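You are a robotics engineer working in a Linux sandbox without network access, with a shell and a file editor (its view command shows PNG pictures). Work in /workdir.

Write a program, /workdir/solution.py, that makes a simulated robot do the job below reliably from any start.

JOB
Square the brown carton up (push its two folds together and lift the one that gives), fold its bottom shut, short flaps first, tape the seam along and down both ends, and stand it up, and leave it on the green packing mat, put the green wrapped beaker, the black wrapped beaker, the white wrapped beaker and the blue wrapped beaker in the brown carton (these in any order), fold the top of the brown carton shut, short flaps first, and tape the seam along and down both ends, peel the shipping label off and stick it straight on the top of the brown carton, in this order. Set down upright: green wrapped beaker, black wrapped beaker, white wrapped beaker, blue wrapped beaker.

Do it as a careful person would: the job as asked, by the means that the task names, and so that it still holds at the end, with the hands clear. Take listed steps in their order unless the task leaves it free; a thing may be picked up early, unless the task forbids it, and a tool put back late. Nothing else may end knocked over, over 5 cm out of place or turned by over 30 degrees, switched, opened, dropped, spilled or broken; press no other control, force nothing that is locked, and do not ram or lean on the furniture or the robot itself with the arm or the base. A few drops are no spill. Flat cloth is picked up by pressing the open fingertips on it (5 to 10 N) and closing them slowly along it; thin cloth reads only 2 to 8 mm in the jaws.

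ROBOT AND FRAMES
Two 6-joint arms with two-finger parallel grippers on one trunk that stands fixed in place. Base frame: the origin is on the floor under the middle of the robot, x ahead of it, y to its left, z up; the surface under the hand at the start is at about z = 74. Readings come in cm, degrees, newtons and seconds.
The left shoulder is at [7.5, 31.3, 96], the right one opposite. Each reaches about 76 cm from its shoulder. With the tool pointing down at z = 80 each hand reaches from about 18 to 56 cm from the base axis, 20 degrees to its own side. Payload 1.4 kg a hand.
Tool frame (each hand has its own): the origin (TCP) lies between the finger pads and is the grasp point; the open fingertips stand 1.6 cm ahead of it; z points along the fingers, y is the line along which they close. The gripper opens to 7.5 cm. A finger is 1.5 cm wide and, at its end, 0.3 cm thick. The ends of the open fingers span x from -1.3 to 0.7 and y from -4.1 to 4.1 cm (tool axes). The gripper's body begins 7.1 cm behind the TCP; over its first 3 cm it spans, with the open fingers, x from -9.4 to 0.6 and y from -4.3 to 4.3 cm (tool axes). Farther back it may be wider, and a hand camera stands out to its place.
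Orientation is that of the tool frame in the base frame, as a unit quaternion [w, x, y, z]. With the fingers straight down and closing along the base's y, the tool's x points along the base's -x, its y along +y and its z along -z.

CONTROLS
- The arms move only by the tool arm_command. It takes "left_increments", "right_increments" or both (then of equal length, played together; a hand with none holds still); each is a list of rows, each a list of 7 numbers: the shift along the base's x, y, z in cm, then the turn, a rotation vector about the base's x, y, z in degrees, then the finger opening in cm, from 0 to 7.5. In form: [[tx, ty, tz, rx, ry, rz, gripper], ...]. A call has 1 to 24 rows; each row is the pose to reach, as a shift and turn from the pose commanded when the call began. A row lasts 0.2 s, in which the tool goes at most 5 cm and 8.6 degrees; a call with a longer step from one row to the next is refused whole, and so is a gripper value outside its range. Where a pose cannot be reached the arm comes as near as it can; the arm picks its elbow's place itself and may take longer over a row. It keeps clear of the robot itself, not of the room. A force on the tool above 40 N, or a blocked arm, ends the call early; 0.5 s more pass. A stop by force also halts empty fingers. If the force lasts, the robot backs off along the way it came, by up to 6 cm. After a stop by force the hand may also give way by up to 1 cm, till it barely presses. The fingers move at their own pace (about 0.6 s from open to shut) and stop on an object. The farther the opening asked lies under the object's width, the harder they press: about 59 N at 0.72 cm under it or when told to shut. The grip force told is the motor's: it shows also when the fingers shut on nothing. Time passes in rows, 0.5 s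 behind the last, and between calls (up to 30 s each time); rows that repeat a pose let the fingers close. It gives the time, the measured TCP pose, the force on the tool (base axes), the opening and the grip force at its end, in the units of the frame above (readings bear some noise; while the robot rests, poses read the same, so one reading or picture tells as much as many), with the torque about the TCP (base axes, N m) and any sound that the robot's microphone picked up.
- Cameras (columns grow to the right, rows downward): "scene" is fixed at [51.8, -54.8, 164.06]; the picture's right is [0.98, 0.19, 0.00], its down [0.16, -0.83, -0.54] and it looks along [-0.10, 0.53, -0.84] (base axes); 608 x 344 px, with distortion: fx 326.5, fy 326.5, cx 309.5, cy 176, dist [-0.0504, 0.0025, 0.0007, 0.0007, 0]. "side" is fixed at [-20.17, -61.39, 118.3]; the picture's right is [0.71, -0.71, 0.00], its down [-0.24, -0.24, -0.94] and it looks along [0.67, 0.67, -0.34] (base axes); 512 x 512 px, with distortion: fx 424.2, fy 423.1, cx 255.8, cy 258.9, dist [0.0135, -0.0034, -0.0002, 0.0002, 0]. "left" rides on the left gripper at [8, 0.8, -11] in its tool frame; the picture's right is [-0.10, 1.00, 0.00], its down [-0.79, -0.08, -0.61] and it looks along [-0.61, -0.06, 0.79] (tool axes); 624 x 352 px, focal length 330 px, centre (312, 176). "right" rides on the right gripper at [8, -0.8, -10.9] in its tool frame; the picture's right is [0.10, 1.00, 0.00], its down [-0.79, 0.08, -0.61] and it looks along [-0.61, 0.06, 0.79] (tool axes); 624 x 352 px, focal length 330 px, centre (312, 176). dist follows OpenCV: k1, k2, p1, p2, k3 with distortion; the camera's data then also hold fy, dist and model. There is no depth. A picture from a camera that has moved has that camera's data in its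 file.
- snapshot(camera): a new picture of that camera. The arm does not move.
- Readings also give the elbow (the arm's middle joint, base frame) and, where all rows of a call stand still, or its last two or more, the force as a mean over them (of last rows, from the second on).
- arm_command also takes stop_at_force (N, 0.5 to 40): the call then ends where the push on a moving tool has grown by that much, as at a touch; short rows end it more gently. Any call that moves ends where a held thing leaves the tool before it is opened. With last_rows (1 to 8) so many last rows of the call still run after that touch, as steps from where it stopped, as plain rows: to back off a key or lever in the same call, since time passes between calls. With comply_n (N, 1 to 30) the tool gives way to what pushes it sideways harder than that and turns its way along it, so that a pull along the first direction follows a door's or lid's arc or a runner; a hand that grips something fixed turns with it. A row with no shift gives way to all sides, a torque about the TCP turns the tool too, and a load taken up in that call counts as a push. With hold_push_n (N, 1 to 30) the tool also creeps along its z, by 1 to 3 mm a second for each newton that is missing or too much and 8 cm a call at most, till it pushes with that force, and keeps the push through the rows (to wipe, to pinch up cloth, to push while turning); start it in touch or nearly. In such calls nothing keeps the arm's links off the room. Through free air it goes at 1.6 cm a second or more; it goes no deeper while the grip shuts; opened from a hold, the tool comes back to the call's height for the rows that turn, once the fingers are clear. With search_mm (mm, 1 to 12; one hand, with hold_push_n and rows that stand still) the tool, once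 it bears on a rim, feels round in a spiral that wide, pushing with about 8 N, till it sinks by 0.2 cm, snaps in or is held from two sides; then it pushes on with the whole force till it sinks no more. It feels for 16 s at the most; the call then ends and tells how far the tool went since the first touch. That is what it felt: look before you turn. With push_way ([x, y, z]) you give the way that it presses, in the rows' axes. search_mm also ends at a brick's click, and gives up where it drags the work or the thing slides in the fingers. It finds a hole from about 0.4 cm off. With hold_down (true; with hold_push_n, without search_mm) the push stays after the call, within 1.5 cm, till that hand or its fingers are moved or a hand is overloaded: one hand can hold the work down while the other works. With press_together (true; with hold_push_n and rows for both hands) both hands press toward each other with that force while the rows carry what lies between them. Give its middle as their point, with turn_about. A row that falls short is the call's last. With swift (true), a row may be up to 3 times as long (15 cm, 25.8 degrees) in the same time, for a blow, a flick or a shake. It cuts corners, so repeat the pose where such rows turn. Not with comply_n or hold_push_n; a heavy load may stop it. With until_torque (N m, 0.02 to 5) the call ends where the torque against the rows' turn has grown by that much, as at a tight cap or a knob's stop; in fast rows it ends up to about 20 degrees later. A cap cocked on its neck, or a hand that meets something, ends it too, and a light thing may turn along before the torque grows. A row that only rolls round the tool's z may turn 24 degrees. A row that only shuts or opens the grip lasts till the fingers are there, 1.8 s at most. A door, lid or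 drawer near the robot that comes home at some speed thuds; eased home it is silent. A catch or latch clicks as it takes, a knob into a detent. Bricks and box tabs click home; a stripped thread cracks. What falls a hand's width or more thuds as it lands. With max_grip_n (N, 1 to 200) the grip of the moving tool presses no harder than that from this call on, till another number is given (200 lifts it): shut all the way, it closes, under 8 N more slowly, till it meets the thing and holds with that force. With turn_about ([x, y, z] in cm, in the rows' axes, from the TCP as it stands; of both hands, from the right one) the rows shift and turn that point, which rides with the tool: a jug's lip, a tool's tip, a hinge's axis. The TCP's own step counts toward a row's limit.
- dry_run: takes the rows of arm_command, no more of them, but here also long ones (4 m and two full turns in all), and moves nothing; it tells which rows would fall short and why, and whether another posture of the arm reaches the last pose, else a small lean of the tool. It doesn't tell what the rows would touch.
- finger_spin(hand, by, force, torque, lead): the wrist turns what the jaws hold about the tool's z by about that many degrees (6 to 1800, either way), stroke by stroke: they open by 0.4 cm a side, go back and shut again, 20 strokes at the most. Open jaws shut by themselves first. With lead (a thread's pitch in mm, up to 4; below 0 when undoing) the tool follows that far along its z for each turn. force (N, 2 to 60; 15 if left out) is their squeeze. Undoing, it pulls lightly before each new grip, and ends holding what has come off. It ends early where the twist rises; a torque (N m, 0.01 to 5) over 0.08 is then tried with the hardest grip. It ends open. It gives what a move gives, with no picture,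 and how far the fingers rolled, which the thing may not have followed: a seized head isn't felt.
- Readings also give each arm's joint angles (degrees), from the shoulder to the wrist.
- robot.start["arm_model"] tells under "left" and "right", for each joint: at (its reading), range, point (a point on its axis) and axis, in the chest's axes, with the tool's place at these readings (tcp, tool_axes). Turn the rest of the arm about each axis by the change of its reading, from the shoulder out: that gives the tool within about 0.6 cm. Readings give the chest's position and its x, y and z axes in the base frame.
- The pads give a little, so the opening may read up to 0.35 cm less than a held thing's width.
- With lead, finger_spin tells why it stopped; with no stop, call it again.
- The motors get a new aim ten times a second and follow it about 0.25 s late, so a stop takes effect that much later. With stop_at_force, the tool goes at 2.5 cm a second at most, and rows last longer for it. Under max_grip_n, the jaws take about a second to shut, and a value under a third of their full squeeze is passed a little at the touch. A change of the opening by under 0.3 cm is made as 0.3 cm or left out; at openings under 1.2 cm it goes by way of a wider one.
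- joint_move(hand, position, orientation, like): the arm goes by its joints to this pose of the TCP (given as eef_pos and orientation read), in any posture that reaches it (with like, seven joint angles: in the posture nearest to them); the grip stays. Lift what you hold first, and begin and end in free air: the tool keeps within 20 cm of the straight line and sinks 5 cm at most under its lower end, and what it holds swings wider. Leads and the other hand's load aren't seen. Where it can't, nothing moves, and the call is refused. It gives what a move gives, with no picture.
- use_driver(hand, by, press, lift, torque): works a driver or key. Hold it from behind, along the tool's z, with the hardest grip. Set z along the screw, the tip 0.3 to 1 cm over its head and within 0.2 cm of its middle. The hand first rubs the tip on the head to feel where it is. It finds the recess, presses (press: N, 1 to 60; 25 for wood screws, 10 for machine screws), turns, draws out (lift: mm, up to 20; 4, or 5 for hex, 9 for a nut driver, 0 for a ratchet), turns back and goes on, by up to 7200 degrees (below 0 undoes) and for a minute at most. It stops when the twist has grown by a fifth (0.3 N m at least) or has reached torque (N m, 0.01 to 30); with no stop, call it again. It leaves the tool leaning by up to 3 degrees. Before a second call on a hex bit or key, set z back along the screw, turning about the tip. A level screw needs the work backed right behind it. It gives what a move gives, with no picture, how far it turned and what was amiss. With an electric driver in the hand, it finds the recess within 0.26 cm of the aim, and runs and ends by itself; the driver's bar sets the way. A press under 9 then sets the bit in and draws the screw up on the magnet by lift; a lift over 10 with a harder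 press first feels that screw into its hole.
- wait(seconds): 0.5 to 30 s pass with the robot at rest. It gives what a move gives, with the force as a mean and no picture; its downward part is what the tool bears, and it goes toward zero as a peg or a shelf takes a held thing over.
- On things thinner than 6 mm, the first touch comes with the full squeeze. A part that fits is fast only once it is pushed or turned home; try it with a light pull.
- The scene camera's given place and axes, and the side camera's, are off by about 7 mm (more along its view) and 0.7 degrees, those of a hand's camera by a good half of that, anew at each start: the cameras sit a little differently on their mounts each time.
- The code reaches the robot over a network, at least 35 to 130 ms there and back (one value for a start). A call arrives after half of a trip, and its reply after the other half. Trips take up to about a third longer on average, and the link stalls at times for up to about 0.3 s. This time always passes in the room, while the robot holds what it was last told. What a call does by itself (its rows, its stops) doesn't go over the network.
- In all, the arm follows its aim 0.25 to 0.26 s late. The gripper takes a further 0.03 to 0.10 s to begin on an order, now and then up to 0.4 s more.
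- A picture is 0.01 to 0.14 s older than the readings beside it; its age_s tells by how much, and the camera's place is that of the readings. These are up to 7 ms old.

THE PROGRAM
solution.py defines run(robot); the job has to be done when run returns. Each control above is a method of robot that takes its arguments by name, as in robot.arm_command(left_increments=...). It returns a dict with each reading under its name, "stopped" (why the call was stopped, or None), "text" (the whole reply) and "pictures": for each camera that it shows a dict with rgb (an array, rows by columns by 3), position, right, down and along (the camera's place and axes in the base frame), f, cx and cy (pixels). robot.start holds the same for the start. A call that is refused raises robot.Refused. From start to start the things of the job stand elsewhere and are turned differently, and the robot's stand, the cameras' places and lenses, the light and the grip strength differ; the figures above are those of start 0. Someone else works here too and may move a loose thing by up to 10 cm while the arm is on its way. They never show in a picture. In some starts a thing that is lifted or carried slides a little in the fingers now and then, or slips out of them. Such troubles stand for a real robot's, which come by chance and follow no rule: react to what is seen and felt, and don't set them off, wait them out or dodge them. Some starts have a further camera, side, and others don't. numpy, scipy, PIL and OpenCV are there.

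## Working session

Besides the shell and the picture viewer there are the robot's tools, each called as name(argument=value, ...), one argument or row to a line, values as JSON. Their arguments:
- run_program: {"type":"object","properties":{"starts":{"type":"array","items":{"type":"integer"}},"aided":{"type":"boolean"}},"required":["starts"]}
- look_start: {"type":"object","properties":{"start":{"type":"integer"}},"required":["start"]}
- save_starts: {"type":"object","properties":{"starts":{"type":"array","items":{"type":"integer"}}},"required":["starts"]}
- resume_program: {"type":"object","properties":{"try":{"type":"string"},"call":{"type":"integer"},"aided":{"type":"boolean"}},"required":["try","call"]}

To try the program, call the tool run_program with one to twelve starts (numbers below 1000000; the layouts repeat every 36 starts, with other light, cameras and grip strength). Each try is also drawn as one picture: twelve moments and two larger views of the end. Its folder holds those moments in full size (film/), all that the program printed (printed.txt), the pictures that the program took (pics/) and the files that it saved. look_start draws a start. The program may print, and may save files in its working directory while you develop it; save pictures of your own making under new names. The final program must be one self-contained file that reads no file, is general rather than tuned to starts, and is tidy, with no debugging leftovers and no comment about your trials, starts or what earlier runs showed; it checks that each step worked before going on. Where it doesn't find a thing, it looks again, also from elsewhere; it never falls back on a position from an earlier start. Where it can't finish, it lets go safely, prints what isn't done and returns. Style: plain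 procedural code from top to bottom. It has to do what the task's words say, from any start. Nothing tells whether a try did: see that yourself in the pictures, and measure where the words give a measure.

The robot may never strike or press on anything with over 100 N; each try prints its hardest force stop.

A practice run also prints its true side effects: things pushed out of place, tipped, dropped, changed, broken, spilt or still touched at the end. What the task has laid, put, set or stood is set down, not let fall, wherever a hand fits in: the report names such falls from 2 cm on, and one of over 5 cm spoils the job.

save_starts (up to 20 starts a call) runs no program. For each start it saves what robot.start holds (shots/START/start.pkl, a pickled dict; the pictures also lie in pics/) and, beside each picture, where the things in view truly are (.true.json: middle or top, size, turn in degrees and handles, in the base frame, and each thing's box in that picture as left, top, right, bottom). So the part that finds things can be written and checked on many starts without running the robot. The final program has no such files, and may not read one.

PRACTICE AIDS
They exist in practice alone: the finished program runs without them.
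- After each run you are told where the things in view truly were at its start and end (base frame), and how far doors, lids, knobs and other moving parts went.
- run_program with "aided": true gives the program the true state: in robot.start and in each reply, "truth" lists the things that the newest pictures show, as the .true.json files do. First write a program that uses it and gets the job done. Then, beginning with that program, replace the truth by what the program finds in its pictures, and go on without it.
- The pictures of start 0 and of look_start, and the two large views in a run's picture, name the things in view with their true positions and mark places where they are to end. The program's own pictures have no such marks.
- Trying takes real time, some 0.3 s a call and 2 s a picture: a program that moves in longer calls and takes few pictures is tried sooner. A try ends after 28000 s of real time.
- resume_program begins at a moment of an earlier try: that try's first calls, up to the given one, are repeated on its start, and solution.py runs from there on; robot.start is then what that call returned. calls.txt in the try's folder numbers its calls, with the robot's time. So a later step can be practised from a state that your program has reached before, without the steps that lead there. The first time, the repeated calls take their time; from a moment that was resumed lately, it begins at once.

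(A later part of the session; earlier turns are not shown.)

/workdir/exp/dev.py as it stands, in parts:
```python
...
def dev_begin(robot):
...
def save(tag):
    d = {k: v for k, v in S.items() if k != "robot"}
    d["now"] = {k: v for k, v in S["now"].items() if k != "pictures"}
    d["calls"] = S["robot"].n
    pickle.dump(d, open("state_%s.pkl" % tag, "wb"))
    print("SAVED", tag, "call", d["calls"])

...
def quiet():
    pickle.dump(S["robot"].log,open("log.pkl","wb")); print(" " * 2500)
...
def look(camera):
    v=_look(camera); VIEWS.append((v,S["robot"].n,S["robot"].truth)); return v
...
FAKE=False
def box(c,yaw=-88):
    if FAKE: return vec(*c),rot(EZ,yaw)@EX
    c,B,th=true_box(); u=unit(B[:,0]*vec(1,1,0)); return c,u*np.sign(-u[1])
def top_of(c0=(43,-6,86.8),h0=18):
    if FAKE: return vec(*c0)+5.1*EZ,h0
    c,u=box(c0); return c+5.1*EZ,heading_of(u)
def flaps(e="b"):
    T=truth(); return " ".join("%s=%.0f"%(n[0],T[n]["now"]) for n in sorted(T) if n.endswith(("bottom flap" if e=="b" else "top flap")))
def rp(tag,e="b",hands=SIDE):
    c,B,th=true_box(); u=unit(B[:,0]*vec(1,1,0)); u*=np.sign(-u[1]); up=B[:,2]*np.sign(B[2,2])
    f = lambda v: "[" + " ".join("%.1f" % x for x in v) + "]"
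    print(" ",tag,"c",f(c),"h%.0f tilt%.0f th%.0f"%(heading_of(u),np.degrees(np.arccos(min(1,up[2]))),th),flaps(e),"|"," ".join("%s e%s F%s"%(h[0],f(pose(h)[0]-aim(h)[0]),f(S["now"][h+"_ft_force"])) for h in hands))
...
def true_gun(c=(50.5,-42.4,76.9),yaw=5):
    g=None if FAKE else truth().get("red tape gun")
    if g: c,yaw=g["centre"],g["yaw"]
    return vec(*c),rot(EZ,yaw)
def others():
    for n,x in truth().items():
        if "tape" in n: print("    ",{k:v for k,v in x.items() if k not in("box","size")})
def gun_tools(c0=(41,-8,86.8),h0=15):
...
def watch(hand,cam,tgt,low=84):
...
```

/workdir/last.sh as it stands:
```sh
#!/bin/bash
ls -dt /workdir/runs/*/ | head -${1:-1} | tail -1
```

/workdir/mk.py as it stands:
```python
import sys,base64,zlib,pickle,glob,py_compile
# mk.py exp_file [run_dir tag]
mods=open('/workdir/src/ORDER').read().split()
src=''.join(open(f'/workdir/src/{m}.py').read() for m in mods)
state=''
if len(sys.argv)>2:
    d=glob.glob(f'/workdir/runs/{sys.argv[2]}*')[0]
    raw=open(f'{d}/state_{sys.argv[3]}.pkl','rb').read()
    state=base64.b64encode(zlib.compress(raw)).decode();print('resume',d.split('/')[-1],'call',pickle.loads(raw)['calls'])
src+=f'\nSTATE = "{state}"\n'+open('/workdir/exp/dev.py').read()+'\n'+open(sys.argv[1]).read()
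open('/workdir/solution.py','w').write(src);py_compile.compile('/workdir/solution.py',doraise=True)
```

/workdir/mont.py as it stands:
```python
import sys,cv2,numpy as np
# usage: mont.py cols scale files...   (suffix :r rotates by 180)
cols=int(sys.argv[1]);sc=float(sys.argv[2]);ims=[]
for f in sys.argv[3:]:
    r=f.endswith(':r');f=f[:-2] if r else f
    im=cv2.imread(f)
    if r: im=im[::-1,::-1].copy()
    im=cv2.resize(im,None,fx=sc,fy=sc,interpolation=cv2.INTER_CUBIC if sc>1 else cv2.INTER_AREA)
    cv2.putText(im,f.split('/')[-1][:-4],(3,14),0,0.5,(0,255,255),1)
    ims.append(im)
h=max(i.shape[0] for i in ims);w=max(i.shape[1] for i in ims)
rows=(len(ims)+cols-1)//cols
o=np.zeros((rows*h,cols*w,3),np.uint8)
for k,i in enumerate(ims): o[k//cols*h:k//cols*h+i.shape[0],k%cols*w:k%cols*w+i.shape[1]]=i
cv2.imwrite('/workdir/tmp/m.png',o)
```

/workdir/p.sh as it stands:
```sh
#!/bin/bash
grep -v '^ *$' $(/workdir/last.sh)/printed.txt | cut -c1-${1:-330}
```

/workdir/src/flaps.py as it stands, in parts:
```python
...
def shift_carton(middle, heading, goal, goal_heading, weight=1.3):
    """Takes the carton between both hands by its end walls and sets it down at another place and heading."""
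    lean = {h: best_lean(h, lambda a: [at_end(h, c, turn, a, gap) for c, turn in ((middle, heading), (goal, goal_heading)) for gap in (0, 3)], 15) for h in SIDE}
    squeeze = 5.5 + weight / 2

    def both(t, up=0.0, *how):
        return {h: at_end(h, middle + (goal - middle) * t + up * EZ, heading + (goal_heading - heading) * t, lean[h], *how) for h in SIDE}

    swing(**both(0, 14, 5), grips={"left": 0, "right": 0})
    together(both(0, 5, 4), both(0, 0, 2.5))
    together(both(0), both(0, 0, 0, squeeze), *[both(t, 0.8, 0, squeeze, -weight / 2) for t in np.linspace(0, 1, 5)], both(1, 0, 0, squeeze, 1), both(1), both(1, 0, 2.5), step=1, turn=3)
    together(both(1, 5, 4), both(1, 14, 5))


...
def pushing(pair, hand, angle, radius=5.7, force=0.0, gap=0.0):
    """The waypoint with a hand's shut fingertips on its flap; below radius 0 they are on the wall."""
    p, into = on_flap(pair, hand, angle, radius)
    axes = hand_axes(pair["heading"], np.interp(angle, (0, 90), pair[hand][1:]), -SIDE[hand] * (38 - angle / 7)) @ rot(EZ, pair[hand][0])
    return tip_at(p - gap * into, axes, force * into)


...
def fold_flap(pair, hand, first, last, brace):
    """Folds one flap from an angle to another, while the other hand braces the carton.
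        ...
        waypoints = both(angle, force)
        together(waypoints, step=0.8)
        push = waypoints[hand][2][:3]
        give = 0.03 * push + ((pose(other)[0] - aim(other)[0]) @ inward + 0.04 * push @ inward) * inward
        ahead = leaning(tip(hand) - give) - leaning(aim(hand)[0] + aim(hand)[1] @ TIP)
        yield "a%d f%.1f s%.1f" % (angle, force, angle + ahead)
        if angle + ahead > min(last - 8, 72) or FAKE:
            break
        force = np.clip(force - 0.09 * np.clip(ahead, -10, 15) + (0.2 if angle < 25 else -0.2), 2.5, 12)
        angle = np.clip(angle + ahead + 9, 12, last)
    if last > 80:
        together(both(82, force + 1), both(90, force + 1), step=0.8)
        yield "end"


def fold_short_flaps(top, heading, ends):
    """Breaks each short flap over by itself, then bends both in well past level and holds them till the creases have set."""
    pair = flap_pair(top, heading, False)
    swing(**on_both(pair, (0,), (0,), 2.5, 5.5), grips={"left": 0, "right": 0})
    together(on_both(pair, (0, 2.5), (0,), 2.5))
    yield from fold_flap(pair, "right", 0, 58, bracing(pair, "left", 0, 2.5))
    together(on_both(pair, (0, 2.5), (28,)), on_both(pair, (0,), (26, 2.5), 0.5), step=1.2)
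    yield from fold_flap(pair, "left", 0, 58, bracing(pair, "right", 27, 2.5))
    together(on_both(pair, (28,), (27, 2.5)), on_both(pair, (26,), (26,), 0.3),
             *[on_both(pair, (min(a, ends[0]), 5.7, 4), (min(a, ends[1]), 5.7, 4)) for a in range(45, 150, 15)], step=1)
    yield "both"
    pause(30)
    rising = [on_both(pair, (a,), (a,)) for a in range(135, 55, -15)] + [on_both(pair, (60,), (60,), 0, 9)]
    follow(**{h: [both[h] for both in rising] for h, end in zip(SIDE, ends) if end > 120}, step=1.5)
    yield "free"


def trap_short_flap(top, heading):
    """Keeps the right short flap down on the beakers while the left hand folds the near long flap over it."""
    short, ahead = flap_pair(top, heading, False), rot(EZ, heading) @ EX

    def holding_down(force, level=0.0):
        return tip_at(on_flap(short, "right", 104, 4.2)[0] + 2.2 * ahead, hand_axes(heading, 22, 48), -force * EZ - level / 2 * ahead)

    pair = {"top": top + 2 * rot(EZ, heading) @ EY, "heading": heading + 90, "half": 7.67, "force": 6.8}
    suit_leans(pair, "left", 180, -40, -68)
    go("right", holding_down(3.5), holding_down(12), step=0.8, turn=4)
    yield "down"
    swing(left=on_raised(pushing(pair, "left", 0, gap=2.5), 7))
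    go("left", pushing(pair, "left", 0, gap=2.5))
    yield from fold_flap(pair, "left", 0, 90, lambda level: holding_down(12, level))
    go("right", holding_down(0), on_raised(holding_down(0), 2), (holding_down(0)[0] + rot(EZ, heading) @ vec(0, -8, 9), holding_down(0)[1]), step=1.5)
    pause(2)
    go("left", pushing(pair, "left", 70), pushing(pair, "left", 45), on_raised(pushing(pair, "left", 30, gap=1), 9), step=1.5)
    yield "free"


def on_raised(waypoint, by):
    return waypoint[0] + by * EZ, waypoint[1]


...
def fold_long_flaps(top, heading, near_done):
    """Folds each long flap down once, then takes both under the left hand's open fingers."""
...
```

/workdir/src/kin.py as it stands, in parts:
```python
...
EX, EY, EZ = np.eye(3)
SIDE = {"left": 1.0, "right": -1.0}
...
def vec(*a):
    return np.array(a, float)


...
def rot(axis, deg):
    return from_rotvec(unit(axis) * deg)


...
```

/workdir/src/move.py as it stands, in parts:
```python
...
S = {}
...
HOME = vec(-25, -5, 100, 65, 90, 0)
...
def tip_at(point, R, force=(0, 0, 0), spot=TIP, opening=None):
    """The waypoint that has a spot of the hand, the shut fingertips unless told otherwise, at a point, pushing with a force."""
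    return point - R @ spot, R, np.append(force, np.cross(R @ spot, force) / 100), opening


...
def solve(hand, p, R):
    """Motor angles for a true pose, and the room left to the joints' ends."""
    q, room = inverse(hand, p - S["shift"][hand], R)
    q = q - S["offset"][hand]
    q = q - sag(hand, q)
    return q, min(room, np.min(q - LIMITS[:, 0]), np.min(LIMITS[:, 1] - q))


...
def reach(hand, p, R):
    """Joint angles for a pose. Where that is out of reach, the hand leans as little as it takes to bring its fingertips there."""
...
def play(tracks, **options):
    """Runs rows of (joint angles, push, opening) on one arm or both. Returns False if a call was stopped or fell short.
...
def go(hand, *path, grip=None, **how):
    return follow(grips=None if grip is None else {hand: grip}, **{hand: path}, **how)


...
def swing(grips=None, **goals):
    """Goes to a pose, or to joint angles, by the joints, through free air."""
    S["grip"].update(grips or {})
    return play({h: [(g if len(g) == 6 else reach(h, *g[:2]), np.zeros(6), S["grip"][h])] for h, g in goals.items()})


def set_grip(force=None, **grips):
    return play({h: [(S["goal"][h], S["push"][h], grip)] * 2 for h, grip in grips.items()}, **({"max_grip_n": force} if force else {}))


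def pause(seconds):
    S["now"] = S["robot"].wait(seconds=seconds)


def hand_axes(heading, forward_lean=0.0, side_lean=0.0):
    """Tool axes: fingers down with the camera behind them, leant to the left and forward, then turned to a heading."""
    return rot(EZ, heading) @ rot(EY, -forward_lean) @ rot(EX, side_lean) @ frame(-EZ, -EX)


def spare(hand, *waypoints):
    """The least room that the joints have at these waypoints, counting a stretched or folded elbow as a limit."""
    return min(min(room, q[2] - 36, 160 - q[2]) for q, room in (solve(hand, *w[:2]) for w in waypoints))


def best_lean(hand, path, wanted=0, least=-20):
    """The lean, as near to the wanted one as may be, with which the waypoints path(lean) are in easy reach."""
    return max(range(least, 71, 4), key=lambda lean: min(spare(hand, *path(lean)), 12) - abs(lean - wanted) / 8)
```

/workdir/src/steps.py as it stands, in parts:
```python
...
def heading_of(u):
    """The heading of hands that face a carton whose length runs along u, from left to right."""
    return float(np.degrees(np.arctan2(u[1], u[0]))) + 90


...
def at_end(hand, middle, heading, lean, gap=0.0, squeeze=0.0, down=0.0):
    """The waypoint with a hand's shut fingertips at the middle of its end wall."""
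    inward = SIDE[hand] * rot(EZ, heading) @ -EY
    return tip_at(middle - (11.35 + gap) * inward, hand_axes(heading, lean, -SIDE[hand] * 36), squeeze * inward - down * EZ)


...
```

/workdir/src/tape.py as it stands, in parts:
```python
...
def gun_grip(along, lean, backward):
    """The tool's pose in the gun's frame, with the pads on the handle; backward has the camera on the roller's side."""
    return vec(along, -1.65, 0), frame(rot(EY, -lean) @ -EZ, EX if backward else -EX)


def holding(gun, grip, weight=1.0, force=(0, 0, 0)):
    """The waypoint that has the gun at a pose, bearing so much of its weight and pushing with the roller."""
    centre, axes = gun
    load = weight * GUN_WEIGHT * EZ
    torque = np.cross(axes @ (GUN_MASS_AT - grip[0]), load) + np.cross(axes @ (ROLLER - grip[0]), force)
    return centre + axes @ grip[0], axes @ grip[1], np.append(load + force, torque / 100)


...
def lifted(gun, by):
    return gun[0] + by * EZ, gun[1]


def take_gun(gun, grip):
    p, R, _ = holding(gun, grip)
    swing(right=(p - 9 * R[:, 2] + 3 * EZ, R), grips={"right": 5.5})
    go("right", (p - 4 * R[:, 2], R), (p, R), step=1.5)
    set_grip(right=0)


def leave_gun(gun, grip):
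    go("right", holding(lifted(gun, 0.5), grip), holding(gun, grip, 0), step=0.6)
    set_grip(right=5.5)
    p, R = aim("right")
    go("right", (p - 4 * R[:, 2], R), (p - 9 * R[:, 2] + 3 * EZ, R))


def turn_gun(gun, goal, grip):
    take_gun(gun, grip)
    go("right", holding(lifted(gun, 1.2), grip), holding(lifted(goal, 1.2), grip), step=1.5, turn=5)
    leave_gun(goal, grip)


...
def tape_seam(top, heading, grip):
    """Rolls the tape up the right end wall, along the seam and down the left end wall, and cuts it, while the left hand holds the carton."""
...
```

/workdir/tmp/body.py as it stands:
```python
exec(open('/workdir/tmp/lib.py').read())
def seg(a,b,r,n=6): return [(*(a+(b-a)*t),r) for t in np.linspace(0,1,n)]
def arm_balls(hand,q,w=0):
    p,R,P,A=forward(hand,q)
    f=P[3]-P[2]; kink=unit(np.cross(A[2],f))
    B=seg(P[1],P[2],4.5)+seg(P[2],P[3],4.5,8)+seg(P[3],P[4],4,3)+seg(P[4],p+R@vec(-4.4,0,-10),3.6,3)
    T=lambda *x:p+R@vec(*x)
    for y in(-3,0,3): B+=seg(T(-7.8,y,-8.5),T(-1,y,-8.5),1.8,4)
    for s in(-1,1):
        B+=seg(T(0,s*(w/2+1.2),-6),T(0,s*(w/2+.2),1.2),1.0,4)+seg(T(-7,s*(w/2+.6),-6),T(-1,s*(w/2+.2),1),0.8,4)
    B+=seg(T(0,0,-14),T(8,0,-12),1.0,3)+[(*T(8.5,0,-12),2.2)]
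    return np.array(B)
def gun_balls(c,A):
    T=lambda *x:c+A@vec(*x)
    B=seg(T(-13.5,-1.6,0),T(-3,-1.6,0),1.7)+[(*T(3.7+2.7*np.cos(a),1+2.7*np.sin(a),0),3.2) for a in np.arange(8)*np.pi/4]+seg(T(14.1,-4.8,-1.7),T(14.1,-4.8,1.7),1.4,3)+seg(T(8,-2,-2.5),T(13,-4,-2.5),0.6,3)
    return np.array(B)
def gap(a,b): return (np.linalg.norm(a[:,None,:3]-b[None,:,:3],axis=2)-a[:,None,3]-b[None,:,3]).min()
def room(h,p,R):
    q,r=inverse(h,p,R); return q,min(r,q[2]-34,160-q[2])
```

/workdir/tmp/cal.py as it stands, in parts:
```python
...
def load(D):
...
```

```bash
cd /workdir; ls runs/072_start1 runs/072_start1/pics | head -80; grep -v '^ *$' runs/072_start1/printed.txt | tail -42 | cut -c1-220; sed -n '300,385p' runs/072_start1/calls.txt | cut -c1-70 | awk 'NR%6==0'
```

```text
runs/072_start1:
calls.txt
film
film.png
log.pkl
pics
printed.txt
solution.py
state_filled.pkl
state_held.pkl
state_shorts.pkl
state_trapped.pkl
state_yawed.pkl

runs/072_start1/pics:
253_scene.json
253_scene.png
254_scene.json
254_scene.png
260_scene.json
260_scene.png
261_scene.json
261_scene.png
270_scene.json
270_scene.png
280_right.json
280_right.png
283_scene.json
283_scene.png
284_scene.json
284_scene.png
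294_scene.json
294_scene.png
304_right.json
304_right.png
307_scene.json
307_scene.png
308_scene.json
308_scene.png
318_scene.json
318_scene.png
328_right.json
328_right.png
330_scene.json
330_scene.png
331_scene.json
331_scene.png
341_scene.json
341_scene.png
351_right.json
351_right.png
353_scene.json
353_scene.png
376_scene.json
376_scene.png
403_scene.json
403_scene.png
410_scene.json
410_scene.png
426_scene.json
426_scene.png
SAVED filled call 310
left (0, 18, 18) [57, 46, 40]
right (0, 18, 18) [29, 40, 50]
  a12 f3.8 s11.6 c [43.0 -16.7 79.4] h-0 tilt0 th88 b=1 f=1 l=5 r=13 | 
  a12 f3.8 s10.8 c [43.0 -16.7 79.4] h-0 tilt0 th88 b=1 f=1 l=11 r=35 | 
  both c [43.0 -16.7 79.4] h-0 tilt0 th88 b=1 l=145 r=102 | 
  free c [43.0 -16.7 79.4] h-0 tilt0 th88 b=1 f=1 l=88 r=104 | 
SAVED shorts call 332
left (0, 18, 18) [57, 46, 40]
right (0, 18, 18) [29, 40, 50]
left (180, -40, -40) [56, 62, 59]
  down c [43.0 -16.7 79.4] h-0 tilt0 th88 b=1 f=-2 l=88 r=106 | 
  a12 f6.8 s24.5 c [43.0 -16.7 79.4] h-0 tilt0 th88 b=11 f=-2 l=88 r=106 | 
  a33 f5.9 s34.0 c [43.0 -16.7 79.4] h-0 tilt0 th88 b=20 f=-2 l=88 r=106 | 
  a42 f5.6 s40.7 c [43.0 -16.7 79.4] h-0 tilt0 th88 b=28 f=-2 l=88 r=106 | 
  a49 f5.6 s48.0 c [43.0 -16.7 79.4] h-0 tilt0 th88 b=37 f=-2 l=88 r=106 | 
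  a57 f5.6 s55.7 c [43.0 -16.7 79.4] h-0 tilt0 th88 b=47 f=-2 l=88 r=106 | 
  a64 f5.5 s56.2 c [43.0 -16.7 79.4] h-0 tilt0 th88 b=48 f=-2 l=88 r=106 | 
  a65 f6.1 s57.1 c [43.0 -16.7 79.4] h-0 tilt0 th88 b=48 f=-2 l=88 r=106 | 
  a66 f6.6 s56.8 c [43.0 -16.7 79.4] h-0 tilt0 th88 b=48 f=-2 l=88 r=106 | 
  a65 f7.2 s56.7 c [43.0 -16.7 79.4] h-0 tilt0 th88 b=48 f=-3 l=88 r=106 | 
  a65 f7.9 s57.3 c [43.0 -16.7 79.4] h-0 tilt0 th88 b=48 f=-3 l=88 r=106 | 
  a66 f8.4 s57.2 c [43.1 -16.7 79.4] h-0 tilt0 th88 b=48 f=-3 l=88 r=106 | 
  a66 f9.0 s57.2 c [43.1 -16.7 79.4] h-0 tilt0 th88 b=48 f=-3 l=88 r=106 | 
  a66 f9.6 s56.8 c [43.0 -16.7 79.4] h-0 tilt0 th88 b=48 f=-3 l=88 r=106 | 
  a65 f10.3 s57.0 c [43.0 -16.7 79.4] h-0 tilt0 th88 b=48 f=-3 l=88 r=106 | 
  a66 f10.9 s56.6 c [43.1 -16.7 79.4] h-0 tilt0 th88 b=49 f=-3 l=88 r=106 | 
  a65 f11.5 s56.8 c [43.1 -16.7 79.4] h-0 tilt0 th88 b=49 f=-3 l=88 r=106 | 
   #353 stopped in row 6 (left hand): the arm was blocked (hand on something outside); the commanded pose is now the measured one
  end c [43.1 -16.7 79.4] h-0 tilt0 th88 b=80 f=-4 l=89 r=97 | 
  free c [43.1 -16.7 79.4] h-0 tilt0 th88 b=45 f=-1 l=88 r=89 | 
SAVED trapped call 358
  yawed c [44.0 -11.1 79.4] h41 tilt0 th88 b=45 f=-1 l=88 r=89 | 
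SAVED yawed call 365
left (0, 48, 28) [20, 21, 13]
right (0, 4, 4) [28, 41, 48]
  a12 f6.8 s12.1 c [43.9 -11.1 79.4] h41 tilt0 th88 b=45 f=11 l=88 r=89 | 
  end c [43.9 -11.1 79.4] h41 tilt0 th88 b=45 f=90 l=90 r=90 | 
  free c [43.9 -11.1 79.4] h41 tilt0 th88 b=45 f=52 l=89 r=89 | 
  above c [43.9 -11.1 79.4] h41 tilt0 th88 b=45 f=52 l=89 r=89 | 
  held c [43.9 -11.1 79.4] h41 tilt0 th88 b=89 f=90 l=90 r=90 | 
SAVED held call 381
305 760.6 s arm_command
311 773.5 s arm_command
317 782.7 s arm_command
323 791.7 s arm_command
329 803.6 s arm_command
335 845.8 s arm_command
341 855.0 s arm_command
347 862.3 s arm_command
353 870.7 s arm_command
359 888.7 s arm_command
365 906.6 s snapshot
371 920.6 s arm_command
377 933.5 s wait
```

```bash
cd /workdir; python3 mont.py 3 1 runs/072_start1/pics/{253,260,283,331,353,376,403,410,426}_scene.png
```

```text
(no output)
```

View /workdir/tmp/m.png

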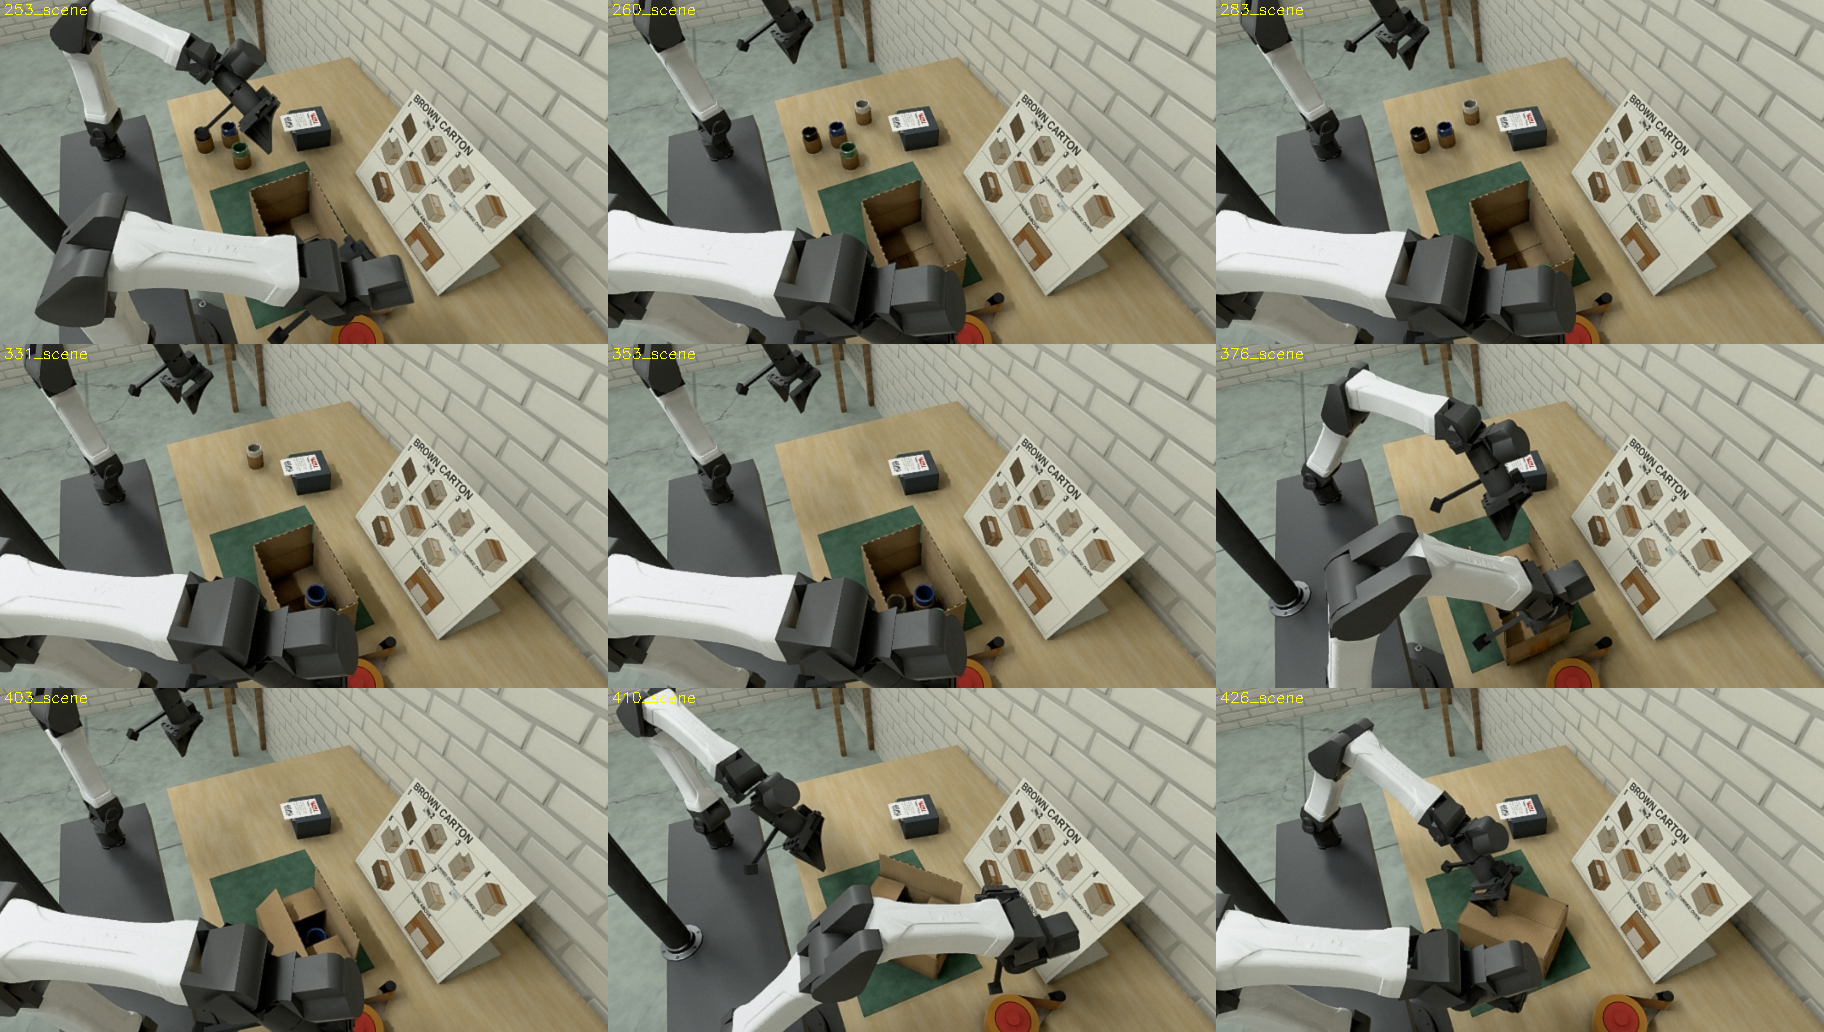

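```bash
cd /workdir; cat tmp/lib.py; cat > tmp/t1.py <<'E'
exec(open('/workdir/tmp/body.py').read())
import pickle,json
st=pickle.load(open('/workdir/runs/072_start1/state_trapped.pkl','rb')); S.update(st)
middle,heading,goal,gh=vec(43.1,-16.7,81.4),0,vec(43,-11,81.5),48
lean={h: best_lean(h, lambda a: [at_end(h, c, turn, a, gap) for c, turn in ((middle, heading), (goal, gh)) for gap in (0, 3)], 15) for h in SIDE}
print(lean)
G=gun_balls(vec(44.2,-42.1,76.9),rot(EZ,54))
for t in np.linspace(0,1,5):
  for h in SIDE:
    w=at_end(h,middle+(goal-middle)*t,gh*t,lean[h]); q,r=solve(h,*w[:2]); B=arm_balls(h,q)
    print(t,h,q.round(),round(r),'gap',gap(B,G).round(1),'cam',B[-1][:3].round(1))
E
python3 tmp/t1.py; cat runs/072_start1/pics/410_scene.json | head -c 600
```

```text
import sys
G={}
src=''.join(open(f'/workdir/src/{m}.py').read() for m in open('/workdir/src/ORDER').read().split())
exec(src,G)
globals().update({k:v for k,v in G.items() if not k.startswith('__')})
import pickle
def tri(obs):
    A=np.zeros((3,3));b=np.zeros(3)
    for v,px in obs:
        d=unit(local_rays(v,px)[0]@v['axes'].T);M=np.eye(3)-np.outer(d,d);A+=M;b+=M@v['at']
    p=np.linalg.solve(A,b)
    return p,[np.round(project(v,p)-px,1) for v,px in obs]
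{'left': 16, 'right': 68}
0.0 left [33. 39. 97.  7. 66. 36.] 64 gap 26.5 cam [31.8  2.6 90.1]
0.0 right [-17.  30. 147. -52.  39. -11.] 28 gap 3.1 cam [ 30.8 -35.3  77.3]
0.25 left [ 36.  31. 112.  -3.  74.  49.] 62 gap 27.9 cam [28.   1.3 90.2]
0.25 right [-15.  33. 134. -33.  31. -21.] 28 gap 2.3 cam [ 35.  -36.2  77.6]
0.5 left [ 40.  25. 123. -10.  84.  61.] 52 gap 28.9 cam [24.8 -0.7 90.3]
0.5 right [-13.  38. 118.  -9.  24. -36.] 21 gap -1.4 cam [ 39.6 -36.2  77.9]
0.75 left [ 45.  21. 129. -12.  95.  75.] 43 gap 29.6 cam [22.4 -3.3 90.5]
0.75 right [ -9.  46.  96.  23.  19. -57.] 17 gap -3.7 cam [ 44.3 -35.3  78.3]
1.0 left [ 51.  19. 131.  -8. 106.  90.] 28 gap 29.9 cam [20.8 -6.4 90.7]
1.0 right [ -5.  62.  64.  64.  18. -82.] 16 gap -1.3 cam [ 49.1 -33.3  78.9]
{"position": [26.07, -58.06, 158.53], "right": [0.9189, -0.3945, 0.0], "down": [-0.2933, -0.6831, -0.6689], "along": [0.2639, 0.6146, -0.7434], "f": 377.5, "cx": 309.5, "cy": 176.0, "fy": 377.6, "dist": [-0.0504, 0.0025, 0.0007, 0.0007, 0], "model": "radial", "age_s": 0.088}
```

```bash
cd /workdir; cat > tmp/t1.py <<'E'
exec(open('/workdir/tmp/body.py').read())
import pickle,json
st=pickle.load(open('/workdir/runs/072_start1/state_trapped.pkl','rb')); S.update(st)
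G=gun_balls(vec(44.2,-42.1,76.9),rot(EZ,54))
for mid in (vec(43,-11,81.5),vec(46,-18,81.5)):
 for splay in (22,28,36):
  for dh in (0,-20):
    out=[]
    for lean in range(16,70,8):
        inward=rot(EZ,48)@EY
        w=tip_at(mid-13.5*inward,hand_axes(48+dh,lean,splay)); q,r=solve('right',*w[:2]); B=arm_balls('right',q)
        out.append("%3d/%4.1f"%(spare('right',w),B[-1][2]))
    print(mid,splay,dh,*out)
E
python3 tmp/t1.py
```

```text
[ 43.  -11.   81.5] 22 0 -34/92.5 -21/91.1   9/89.1  24/86.9  36/84.6  31/82.3  24/79.9
[ 43.  -11.   81.5] 22 -20  -8/93.0  20/91.0  37/88.9  49/86.6  46/84.2  43/81.8  39/79.5
[ 43.  -11.   81.5] 28 0 -50/91.8 -32/90.3 -21/88.7   7/86.7  21/84.4  28/82.2  21/80.0
[ 43.  -11.   81.5] 28 -20 -21/92.4  10/90.6  29/88.5  43/86.2  40/84.0  36/81.6  32/79.3
[ 43.  -11.   81.5] 36 0 -72/90.8 -56/89.3 -40/87.6 -26/85.9 -21/84.1   1/82.1  10/80.0
[ 43.  -11.   81.5] 36 -20 -34/91.2 -21/89.8  14/87.8  30/85.7  33/83.5  29/81.3  24/79.1
[ 46.  -18.   81.5] 22 0 -61/92.0 -43/90.5 -27/88.9 -21/87.1   6/84.9  18/82.6  22/80.3
[ 46.  -18.   81.5] 22 -20 -35/92.5 -21/91.2  16/89.0  32/86.8  42/84.4  37/82.0  33/79.7
[ 46.  -18.   81.5] 28 0 -79/91.3 -62/89.8 -47/88.2 -34/86.4 -22/84.5 -21/82.5   0/80.4
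[ 46.  -18.   81.5] 28 -20 -48/91.8 -26/90.4   0/88.7  21/86.5  35/84.2  32/81.9  27/79.6
[ 46.  -18.   81.5] 36 0 -104/90.4 -89/88.9 -76/87.2 -64/85.5 -55/83.7 -48/81.9 -45/80.1
[ 46.  -18.   81.5] 36 -20 -67/90.8 -47/89.3 -27/87.8  -6/86.0  16/83.8  26/81.6  20/79.4
```

```bash
cd /workdir; python3 - <<'E'
import re
for m in ('steps','flaps','tape','beakers'):
    p=f'src/{m}.py'; s=open(p).read()
    s=s.replace('yield from ','')
    s=re.sub(r'yield (.*)',r'mark(\1)  #D',s)
    s=re.sub(r'^(\s*print\((?:"span|"lean|hand, pair).*)$',r'\1  #D',s,flags=re.M)
    open(p,'w').write(s)
p='src/steps.py'; s=open(p).read()
s=s.replace('''    return tip_at(middle - (11.35 + gap) * inward, hand_axes(heading, lean, -SIDE[hand] * 36), squeeze * inward - down * EZ)''',
'''    splay = 36 - min(12, max(0, -SIDE[hand] * heading / 3.5))
    return tip_at(middle - (11.35 + gap) * inward, hand_axes(heading, lean, -SIDE[hand] * splay), squeeze * inward - down * EZ)''')
open(p,'w').write(s)
p='src/flaps.py'; s=open(p).read()
s=s.replace('''    lean = {h: best_lean(h, lambda a: [at_end(h, c, turn, a, gap) for c, turn in ((middle, heading), (goal, goal_heading)) for gap in (0, 3)], 15) for h in SIDE}
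''','''    lean = {h: [best_lean(h, lambda a: [at_end(h, c, turn, a, gap) for gap in (0, 2.5)], 15, most=56) for c, turn in ((middle, heading), (goal, goal_heading))] for h in SIDE}
''')
s=s.replace('heading + (goal_heading - heading) * t, lean[h], *how)','heading + (goal_heading - heading) * t, np.interp(t, (0, 1), lean[h]), *how)')
s=s.replace('''    fold_flap(pair, "left", 0, 90, lambda level: holding_down(12, level))
    go("right", holding_down(0), on_raised(holding_down(0), 2), (holding_down(0)[0] + rot(EZ, heading) @ vec(0, -8, 9), holding_down(0)[1]), step=1.5)
    pause(2)
''','''    fold_flap(pair, "left", 0, 56, lambda level: holding_down(12, level))
    away = (holding_down(0)[0] + rot(EZ, heading) @ vec(0, -9, 9), holding_down(0)[1])
    go("right", holding_down(0), on_raised(holding_down(0), 2), away, step=1.5)
    mark("away")  #D
    go("left", *[pushing(pair, "left", a, force=f) for a, f in ((64, 5.6), (74, 5.8), (83, 6.5), (90, 7))], step=0.8)
    mark("level")  #D
    pause(5)
''')
s=s.replace("np.clip(force - 0.09 * np.clip(ahead, -10, 15) + (0.2 if angle < 25 else -0.2), 2.5, 12)","np.clip(force - 0.09 * np.clip(ahead, -10, 15) + (0.2 if angle < 25 else -0.2), 2.5, pair[\"force\"] + 3.5)")
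open(p,'w').write(s)
p='src/move.py'; s=open(p).read()
s=s.replace("def best_lean(hand, path, wanted=0, least=-20):","def best_lean(hand, path, wanted=0, least=-20, most=70):").replace("range(least, 71, 4)","range(least, most + 1, 4)")
open(p,'w').write(s)
E
cat >> exp/dev.py <<'E'
HOOK=[None]
def mark(tag):
    if HOOK[0] and not FAKE: HOOK[0](tag)
E
cat > exp/e28.py <<'E'
def run(robot):
    dev_begin(robot)
    look("scene")
    top,h=top_of((43,-17,79.5),0)
    HOOK[0]=lambda tag: rp(tag,"t",hands=())
    trap_short_flap(top,h)
    swing(left=HOME,right=HOME); look("scene"); save("trapped")
    c,u=box((43,-17,79.5),-90)
    shift_carton(c+2*EZ,heading_of(u),vec(43,-10,81.5),48,6); look("scene"); mark("yawed"); save("yawed")
    top,h=top_of((43,-10,79.5),48)
    fold_long_flaps(top,h,True)
    look("scene"); save("held")
    nat,rev=gun_grip(-5.5,12,False),gun_grip(-5.0,20,True)
    gun=true_gun((44.2,-42.1,76.9),54)
    set_grip(200,right=5.5)
    take_gun(gun,rev)
    go("right",holding(lifted(gun,2),rev),holding(lifted(gun,12),rev),step=1.5,rest=3)
    look("scene"); save("gun")
    top,h,way,w,tell=gun_tools((43,-10,79.5),48)
    HOOK[0]=lambda tag: tell(tag,False)
    tape_seam(top,h,rev)
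    p=holding(lifted(gun,14),rev); play({"right":[(reach("right",*p[:2]),p[2],0)]})
    go("right",holding(lifted(gun,3),rev)); leave_gun(gun,rev)
    look("scene"); others()
    turn_gun(true_gun(gun[0],54),(vec(50.5,-42.4,76.9),rot(EZ,5)),nat)
    swing(right=HOME); look("scene"); others(); save("taped")
    for hand,s in SIDE.items():
        watch(hand,top+s*way*30+vec(-4*(s<0),0,16),top+s*way*11-3*EZ); look(hand); swing(**{hand:HOME})
    look("side"); look("scene")
    quiet()
E
python3 mk.py exp/e28.py 072 shorts && python3 fake.py
```

```text
resume 072_start1 call 332
left (0, 18, 18) [57, 46, 39]
right (0, 18, 18) [28, 39, 50]
left (180, -40, -40) [57, 61, 58]
left (0, 36, 20) [21, 19, 11]
right (0, 4, 4) [31, 43, 50]
poor view -14.713262843146232
fake ok
```

resume_program(
  try="072_start1",
  call=332,
  aided=true,
)

```text
start 1: the program ran to its end; ended at 1050 s after 89 calls; force stops 0; side effects: none; picture: runs/073_start1/film.png
truly, at the start (base frame, cm): brown carton middle [45.6, -1.2, 74.4], turned -87.0 degrees; green packing mat top [42.5, -5.0, 74.2], turned -90.0 degrees; green wrapped beaker middle [39.5, 22.9, 77.6], turned 113.0 degrees; brown carton inside top [41.1, -1.4, 82.0], turned -87.0 degrees; black wrapped beaker middle [30.7, 34.4, 77.6], turned -84.0 degrees; white wrapped beaker middle [49.7, 40.9, 77.6], turned -169.0 degrees; blue wrapped beaker middle [38.9, 33.4, 77.6], turned 131.0 degrees; shipping label middle [60.2, 26.6, 81.5], turned -99.0 degrees; brown carton left bottom flap middle [37.0, 2.0, 75.0], turned to 0.0 degrees (shut 90.0, open 0.0); brown carton front bottom flap middle [36.7, -1.6, 74.4], turned to 0.0 degrees (shut 90.0, open 0.0); brown carton left wall middle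 [45.4, 2.3, 75.0], turned to 2.0 degrees (shut 90.0, open 0.0); brown carton back bottom flap middle [37.4, -16.5, 75.3], turned to 0.0 degrees (shut 90.0, open 0.0); brown carton back wall middle [46.3, -16.1, 75.3], turned to 178.0 degrees (shut 90.0, open 0.0); brown carton left top flap middle [53.9, 2.7, 75.0], turned to 0.0 degrees (shut 90.0, open 0.0); brown carton front top flap middle [54.5, -0.8, 74.4], turned to 0.0 degrees (shut 90.0, open 0.0); brown carton right wall middle [46.5, -19.7, 74.6], turned to 2.0 degrees (shut 90.0, open 0.0)
truly, at the end (base frame, cm): green packing mat top [42.5, -5.0, 74.2], turned -90.0 degrees; blue wrapped beaker middle [53.4, 4.5, 78.1], turned 39.0 degrees; shipping label middle [60.2, 26.6, 81.5], turned -99.0 degrees; red tape gun middle [46.7, -39.3, 76.9], turned 44.0 degrees; brown carton left wall middle [52.8, 16.3, 79.4], turned to 87.5 degrees (shut 90.0, open 0.0); brown carton left top flap middle [52.2, 12.5, 84.2], turned to 88.7 degrees (shut 90.0, open 0.0); label feeder middle [62.8, 26.2, 77.7], turned -99.0 degrees; brown carton back wall middle [42.8, 6.7, 79.4], turned to 92.5 degrees (shut 90.0, open 0.0); brown carton back top flap middle [45.8, 6.1, 86.8], turned to 52.9 degrees (shut 90.0, open 0.0); brown carton left bottom flap middle [52.2, 12.5, 74.7], turned to 89.7 degrees (shut 90.0, open 0.0)
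truly, parts that move: brown carton left bottom flap turns from 90 (shut) to 0 (open) degrees: 0 at the start, 0 to 89.9 on the way, 89.7 at the end; brown carton front bottom flap turns from 90 (shut) to 0 (open) degrees: 0 at the start, 0 to 90.2 on the way, 90 at the end; brown carton left wall turns from 90 (shut) to 0 (open) degrees: 2 at the start, 2 to 87.5 on the way, 87.5 at the end; brown carton back bottom flap turns from 90 (shut) to 0 (open) degrees: 0 at the start, 0 to 0 on the way, 0 at the end; brown carton back wall turns from 90 (shut) to 0 (open) degrees: 178 at the start, 92.5 to 178 on the way, 92.5 at the end; brown carton left top flap turns from 90 (shut) to 0 (open) degrees: 0 at the start, 0 to 144.7 on the way, 88.7 at the end; brown carton front top flap turns from 90 (shut) to 0 (open) degrees: 0 at the start, -2.6 to 90.3 on the way, 52.3 at the end; brown carton right wall turns from 90 (shut) to 0 (open) degrees: 2 at the start, 2 to 87.5 on the way, 87.5 at the end
```

```bash
cd /workdir; ./p.sh 200; L=$(./last.sh); python3 mont.py 3 1 $(ls $L/pics/*.png | tail -6)
```

```text
left (0, 18, 18) [57, 46, 40]
right (0, 18, 18) [29, 40, 50]
left (180, -40, -40) [56, 62, 59]
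  down c [43.0 -16.7 79.4] h-0 tilt0 th88 b=1 f=-2 l=88 r=106 | 
  a12 f6.8 s24.7 c [43.0 -16.7 79.4] h-0 tilt0 th88 b=11 f=-2 l=88 r=106 | 
  a33 f5.9 s34.0 c [43.1 -16.7 79.4] h-0 tilt0 th88 b=19 f=-3 l=88 r=106 | 
  a43 f5.6 s41.8 c [43.1 -16.7 79.4] h-0 tilt0 th88 b=28 f=-2 l=88 r=106 | 
  a50 f5.5 s48.3 c [43.1 -16.7 79.4] h-0 tilt0 th88 b=38 f=-3 l=88 r=106 | 
  away c [43.1 -16.7 79.4] h-0 tilt0 th88 b=39 f=-1 l=88 r=88 | 
  level c [43.1 -16.7 79.4] h-0 tilt0 th88 b=90 f=-1 l=90 r=90 | 
  free c [43.1 -16.7 79.4] h-0 tilt0 th88 b=52 f=-1 l=88 r=89 | 
SAVED trapped call 347
   #350 stopped in row 20 (left hand): the arm was blocked; the commanded pose is now the measured one
  yawed c [43.2 -13.0 79.4] h23 tilt0 th88 b=52 f=-1 l=88 r=89 | 
SAVED yawed call 352
left (0, 68, 40) [0, 16, 10]
right (0, 4, 4) [18, 32, 35]
   #354 left SHORT: row 11 (row 11: the arm is stretched; short by 1.0 cm and 5.0 degrees)
  a12 f6.8 s7.7 c [43.2 -13.0 79.4] h23 tilt0 th88 b=52 f=12 l=88 r=89 | 
  a16 f7.4 s10.9 c [43.2 -13.0 79.4] h23 tilt0 th88 b=52 f=13 l=88 r=89 | 
  a19 f8.1 s11.9 c [43.2 -13.0 79.4] h23 tilt0 th88 b=52 f=14 l=88 r=89 | 
  a20 f9.0 s13.8 c [43.2 -13.0 79.4] h23 tilt0 th88 b=52 f=16 l=88 r=89 | 
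  a22 f9.9 s25.3 c [43.2 -13.0 79.4] h23 tilt0 th88 b=52 f=29 l=88 r=89 | 
  a34 f9.8 s48.7 c [43.2 -13.0 79.4] h23 tilt0 th88 b=52 f=53 l=89 r=89 | 
  a57 f8.3 s85.0 c [43.2 -13.0 79.4] h23 tilt0 th88 b=52 f=83 l=90 r=89 | 
  end c [43.2 -13.0 79.4] h23 tilt0 th88 b=52 f=90 l=90 r=90 | 
  free c [44.5 -12.4 79.4] h16 tilt0 th88 b=52 f=46 l=89 r=89 | 
  above c [44.5 -12.4 79.4] h16 tilt0 th88 b=52 f=47 l=89 r=89 | 
  held c [44.5 -12.4 79.4] h16 tilt0 th88 b=89 f=49 l=90 r=90 | 
SAVED held call 369
SAVED gun call 375
ready u-14.6 s-0.5 z-6.0 a-1 F -0.4 1.0 -3.8    c [44.6 -12.4 79.4] h16 tilt0 th88 l=90 | 
   #378 heard: rip, snap, rip, rip
wall u-12.9 s0.5 z-0.9 a0 F -0.3 -0.9 -4.7    c [44.6 -12.4 79.4] h16 tilt0 th88 l=90 | 
corner u-11.3 s0.1 z1.8 a-1 F -0.1 -1.9 -5.4    c [44.6 -12.4 79.4] h16 tilt0 th88 l=90 | 
pressed u-10.8 s-0.6 z0.9 a2 F -0.6 -1.2 4.0    c [44.6 -12.4 79.4] h16 tilt0 th88 l=90 | 
half u-10.3 s-1.4 z0.9 a17 F -8.7 2.2 0.7    c [44.6 -12.4 79.4] h16 tilt0 th88 l=90 | 
   #383 heard: snap
pinned u-4.2 s-5.9 z-3.4 a11 F -2.1 -0.4 -2.9    c [51.0 -6.9 79.4] h-20 tilt0 th88 l=90 | 
   #385 right SHORT: row 20 (row 20: the arm would meet the other arm; short by 0.4 cm and 1.0 degrees)
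end u-4.2 s-7.0 z-2.9 a44 F -7.6 -3.9 -1.8    c [51.0 -6.9 79.4] h-20 tilt0 th87 l=90 | 
   #386 right SHORT: row 2 (row 2: the arm would meet the other arm; short by 0.7 cm and 1.0 degrees)
out u-4.2 s-7.0 z-2.9 a44 F -6.8 -4.5 -1.5    c [51.0 -6.9 79.4] h-20 tilt0 th87 l=90 | 
   #387 right SHORT: row 2 (row 2: the arm would meet the other arm; short by 0.6 cm and 1.0 degrees)
over u-4.3 s-7.0 z-3.0 a44 F -8.2 -3.5 -2.1    c [51.0 -6.9 79.4] h-20 tilt0 th87 l=90 | 
   #388 right SHORT: row 2 (row 2: the arm would meet the other arm; short by 0.7 cm and 1.0 degrees)
wall u-4.2 s-6.9 z-2.9 a44 F -7.2 -3.9 -2.0    c [51.0 -6.9 79.4] h-20 tilt0 th87 l=90 | 
   #389 right SHORT: row 2 (row 2: the arm would meet the other arm; short by 0.5 cm and 1.0 degrees)
down u-4.2 s-6.9 z-2.9 a44 F -6.8 -4.5 -1.5    c [51.0 -6.9 79.4] h-20 tilt0 th87 l=90 | 
   #390 right SHORT: row 2 (row 2: the arm would meet the other arm; short by 0.6 cm and 1.0 degrees)
tilt u-4.2 s-6.9 z-2.9 a44 F -7.9 -4.0 -2.2    c [51.0 -6.9 79.4] h-20 tilt0 th87 l=90 | 
   #391 right SHORT: row 2 (row 2: the arm would meet the other arm; short by 0.5 cm and 1.0 degrees)
tilt u-4.2 s-6.9 z-2.9 a44 F -7.9 -4.8 -1.8    c [51.0 -6.9 79.4] h-20 tilt0 th87 l=90 | 
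   #392 right SHORT: row 2 (row 2: the arm would meet the other arm; short by 0.5 cm and 1.0 degrees)
tilt u-4.2 s-6.9 z-2.9 a44 F -7.5 -4.4 -1.4    c [51.0 -6.9 79.4] h-20 tilt0 th87 l=90 | 
   #393 right SHORT: row 2 (row 2: the arm would meet the other arm; short by 0.5 cm and 1.0 degrees)
tilt u-4.2 s-6.9 z-2.9 a44 F -7.6 -4.1 0.0    c [51.0 -6.9 79.4] h-20 tilt0 th87 l=90 | 
   #394 right SHORT: row 1 (row 1: the arm would meet the other arm; short by 0.5 cm and 1.0 degrees)
   #395 left SHORT: row 1 (row 1: the arm would meet the other arm; short by 1.3 cm and 2.0 degrees)
off u-5.9 s5.9 z9.7 a-14 F 1.2 -2.1 -4.3    c [50.1 11.0 79.4] h-16 tilt0 th88 l=90 | 
     {'name': 'red tape gun', 'centre': [46.4, -37.5, 76.9], 'yaw': 41.0, 'tilt': 0, 'foot_top_z': [74.0, 79.8], 'handles': [[40.4, -45.0, 76.9]]}
     {'name': 'red tape gun', 'centre': [46.7, -39.3, 76.9], 'yaw': 44.0, 'tilt': 0, 'foot_top_z': [74.0, 79.8], 'handles': [[41.2, -47.1, 76.9]]}
SAVED taped call 413
   #417 right SHORT: row 16 (row 16: joint 4 at its end (1 is at the shoulder); short by 0.8 cm and 3.0 degrees)
```

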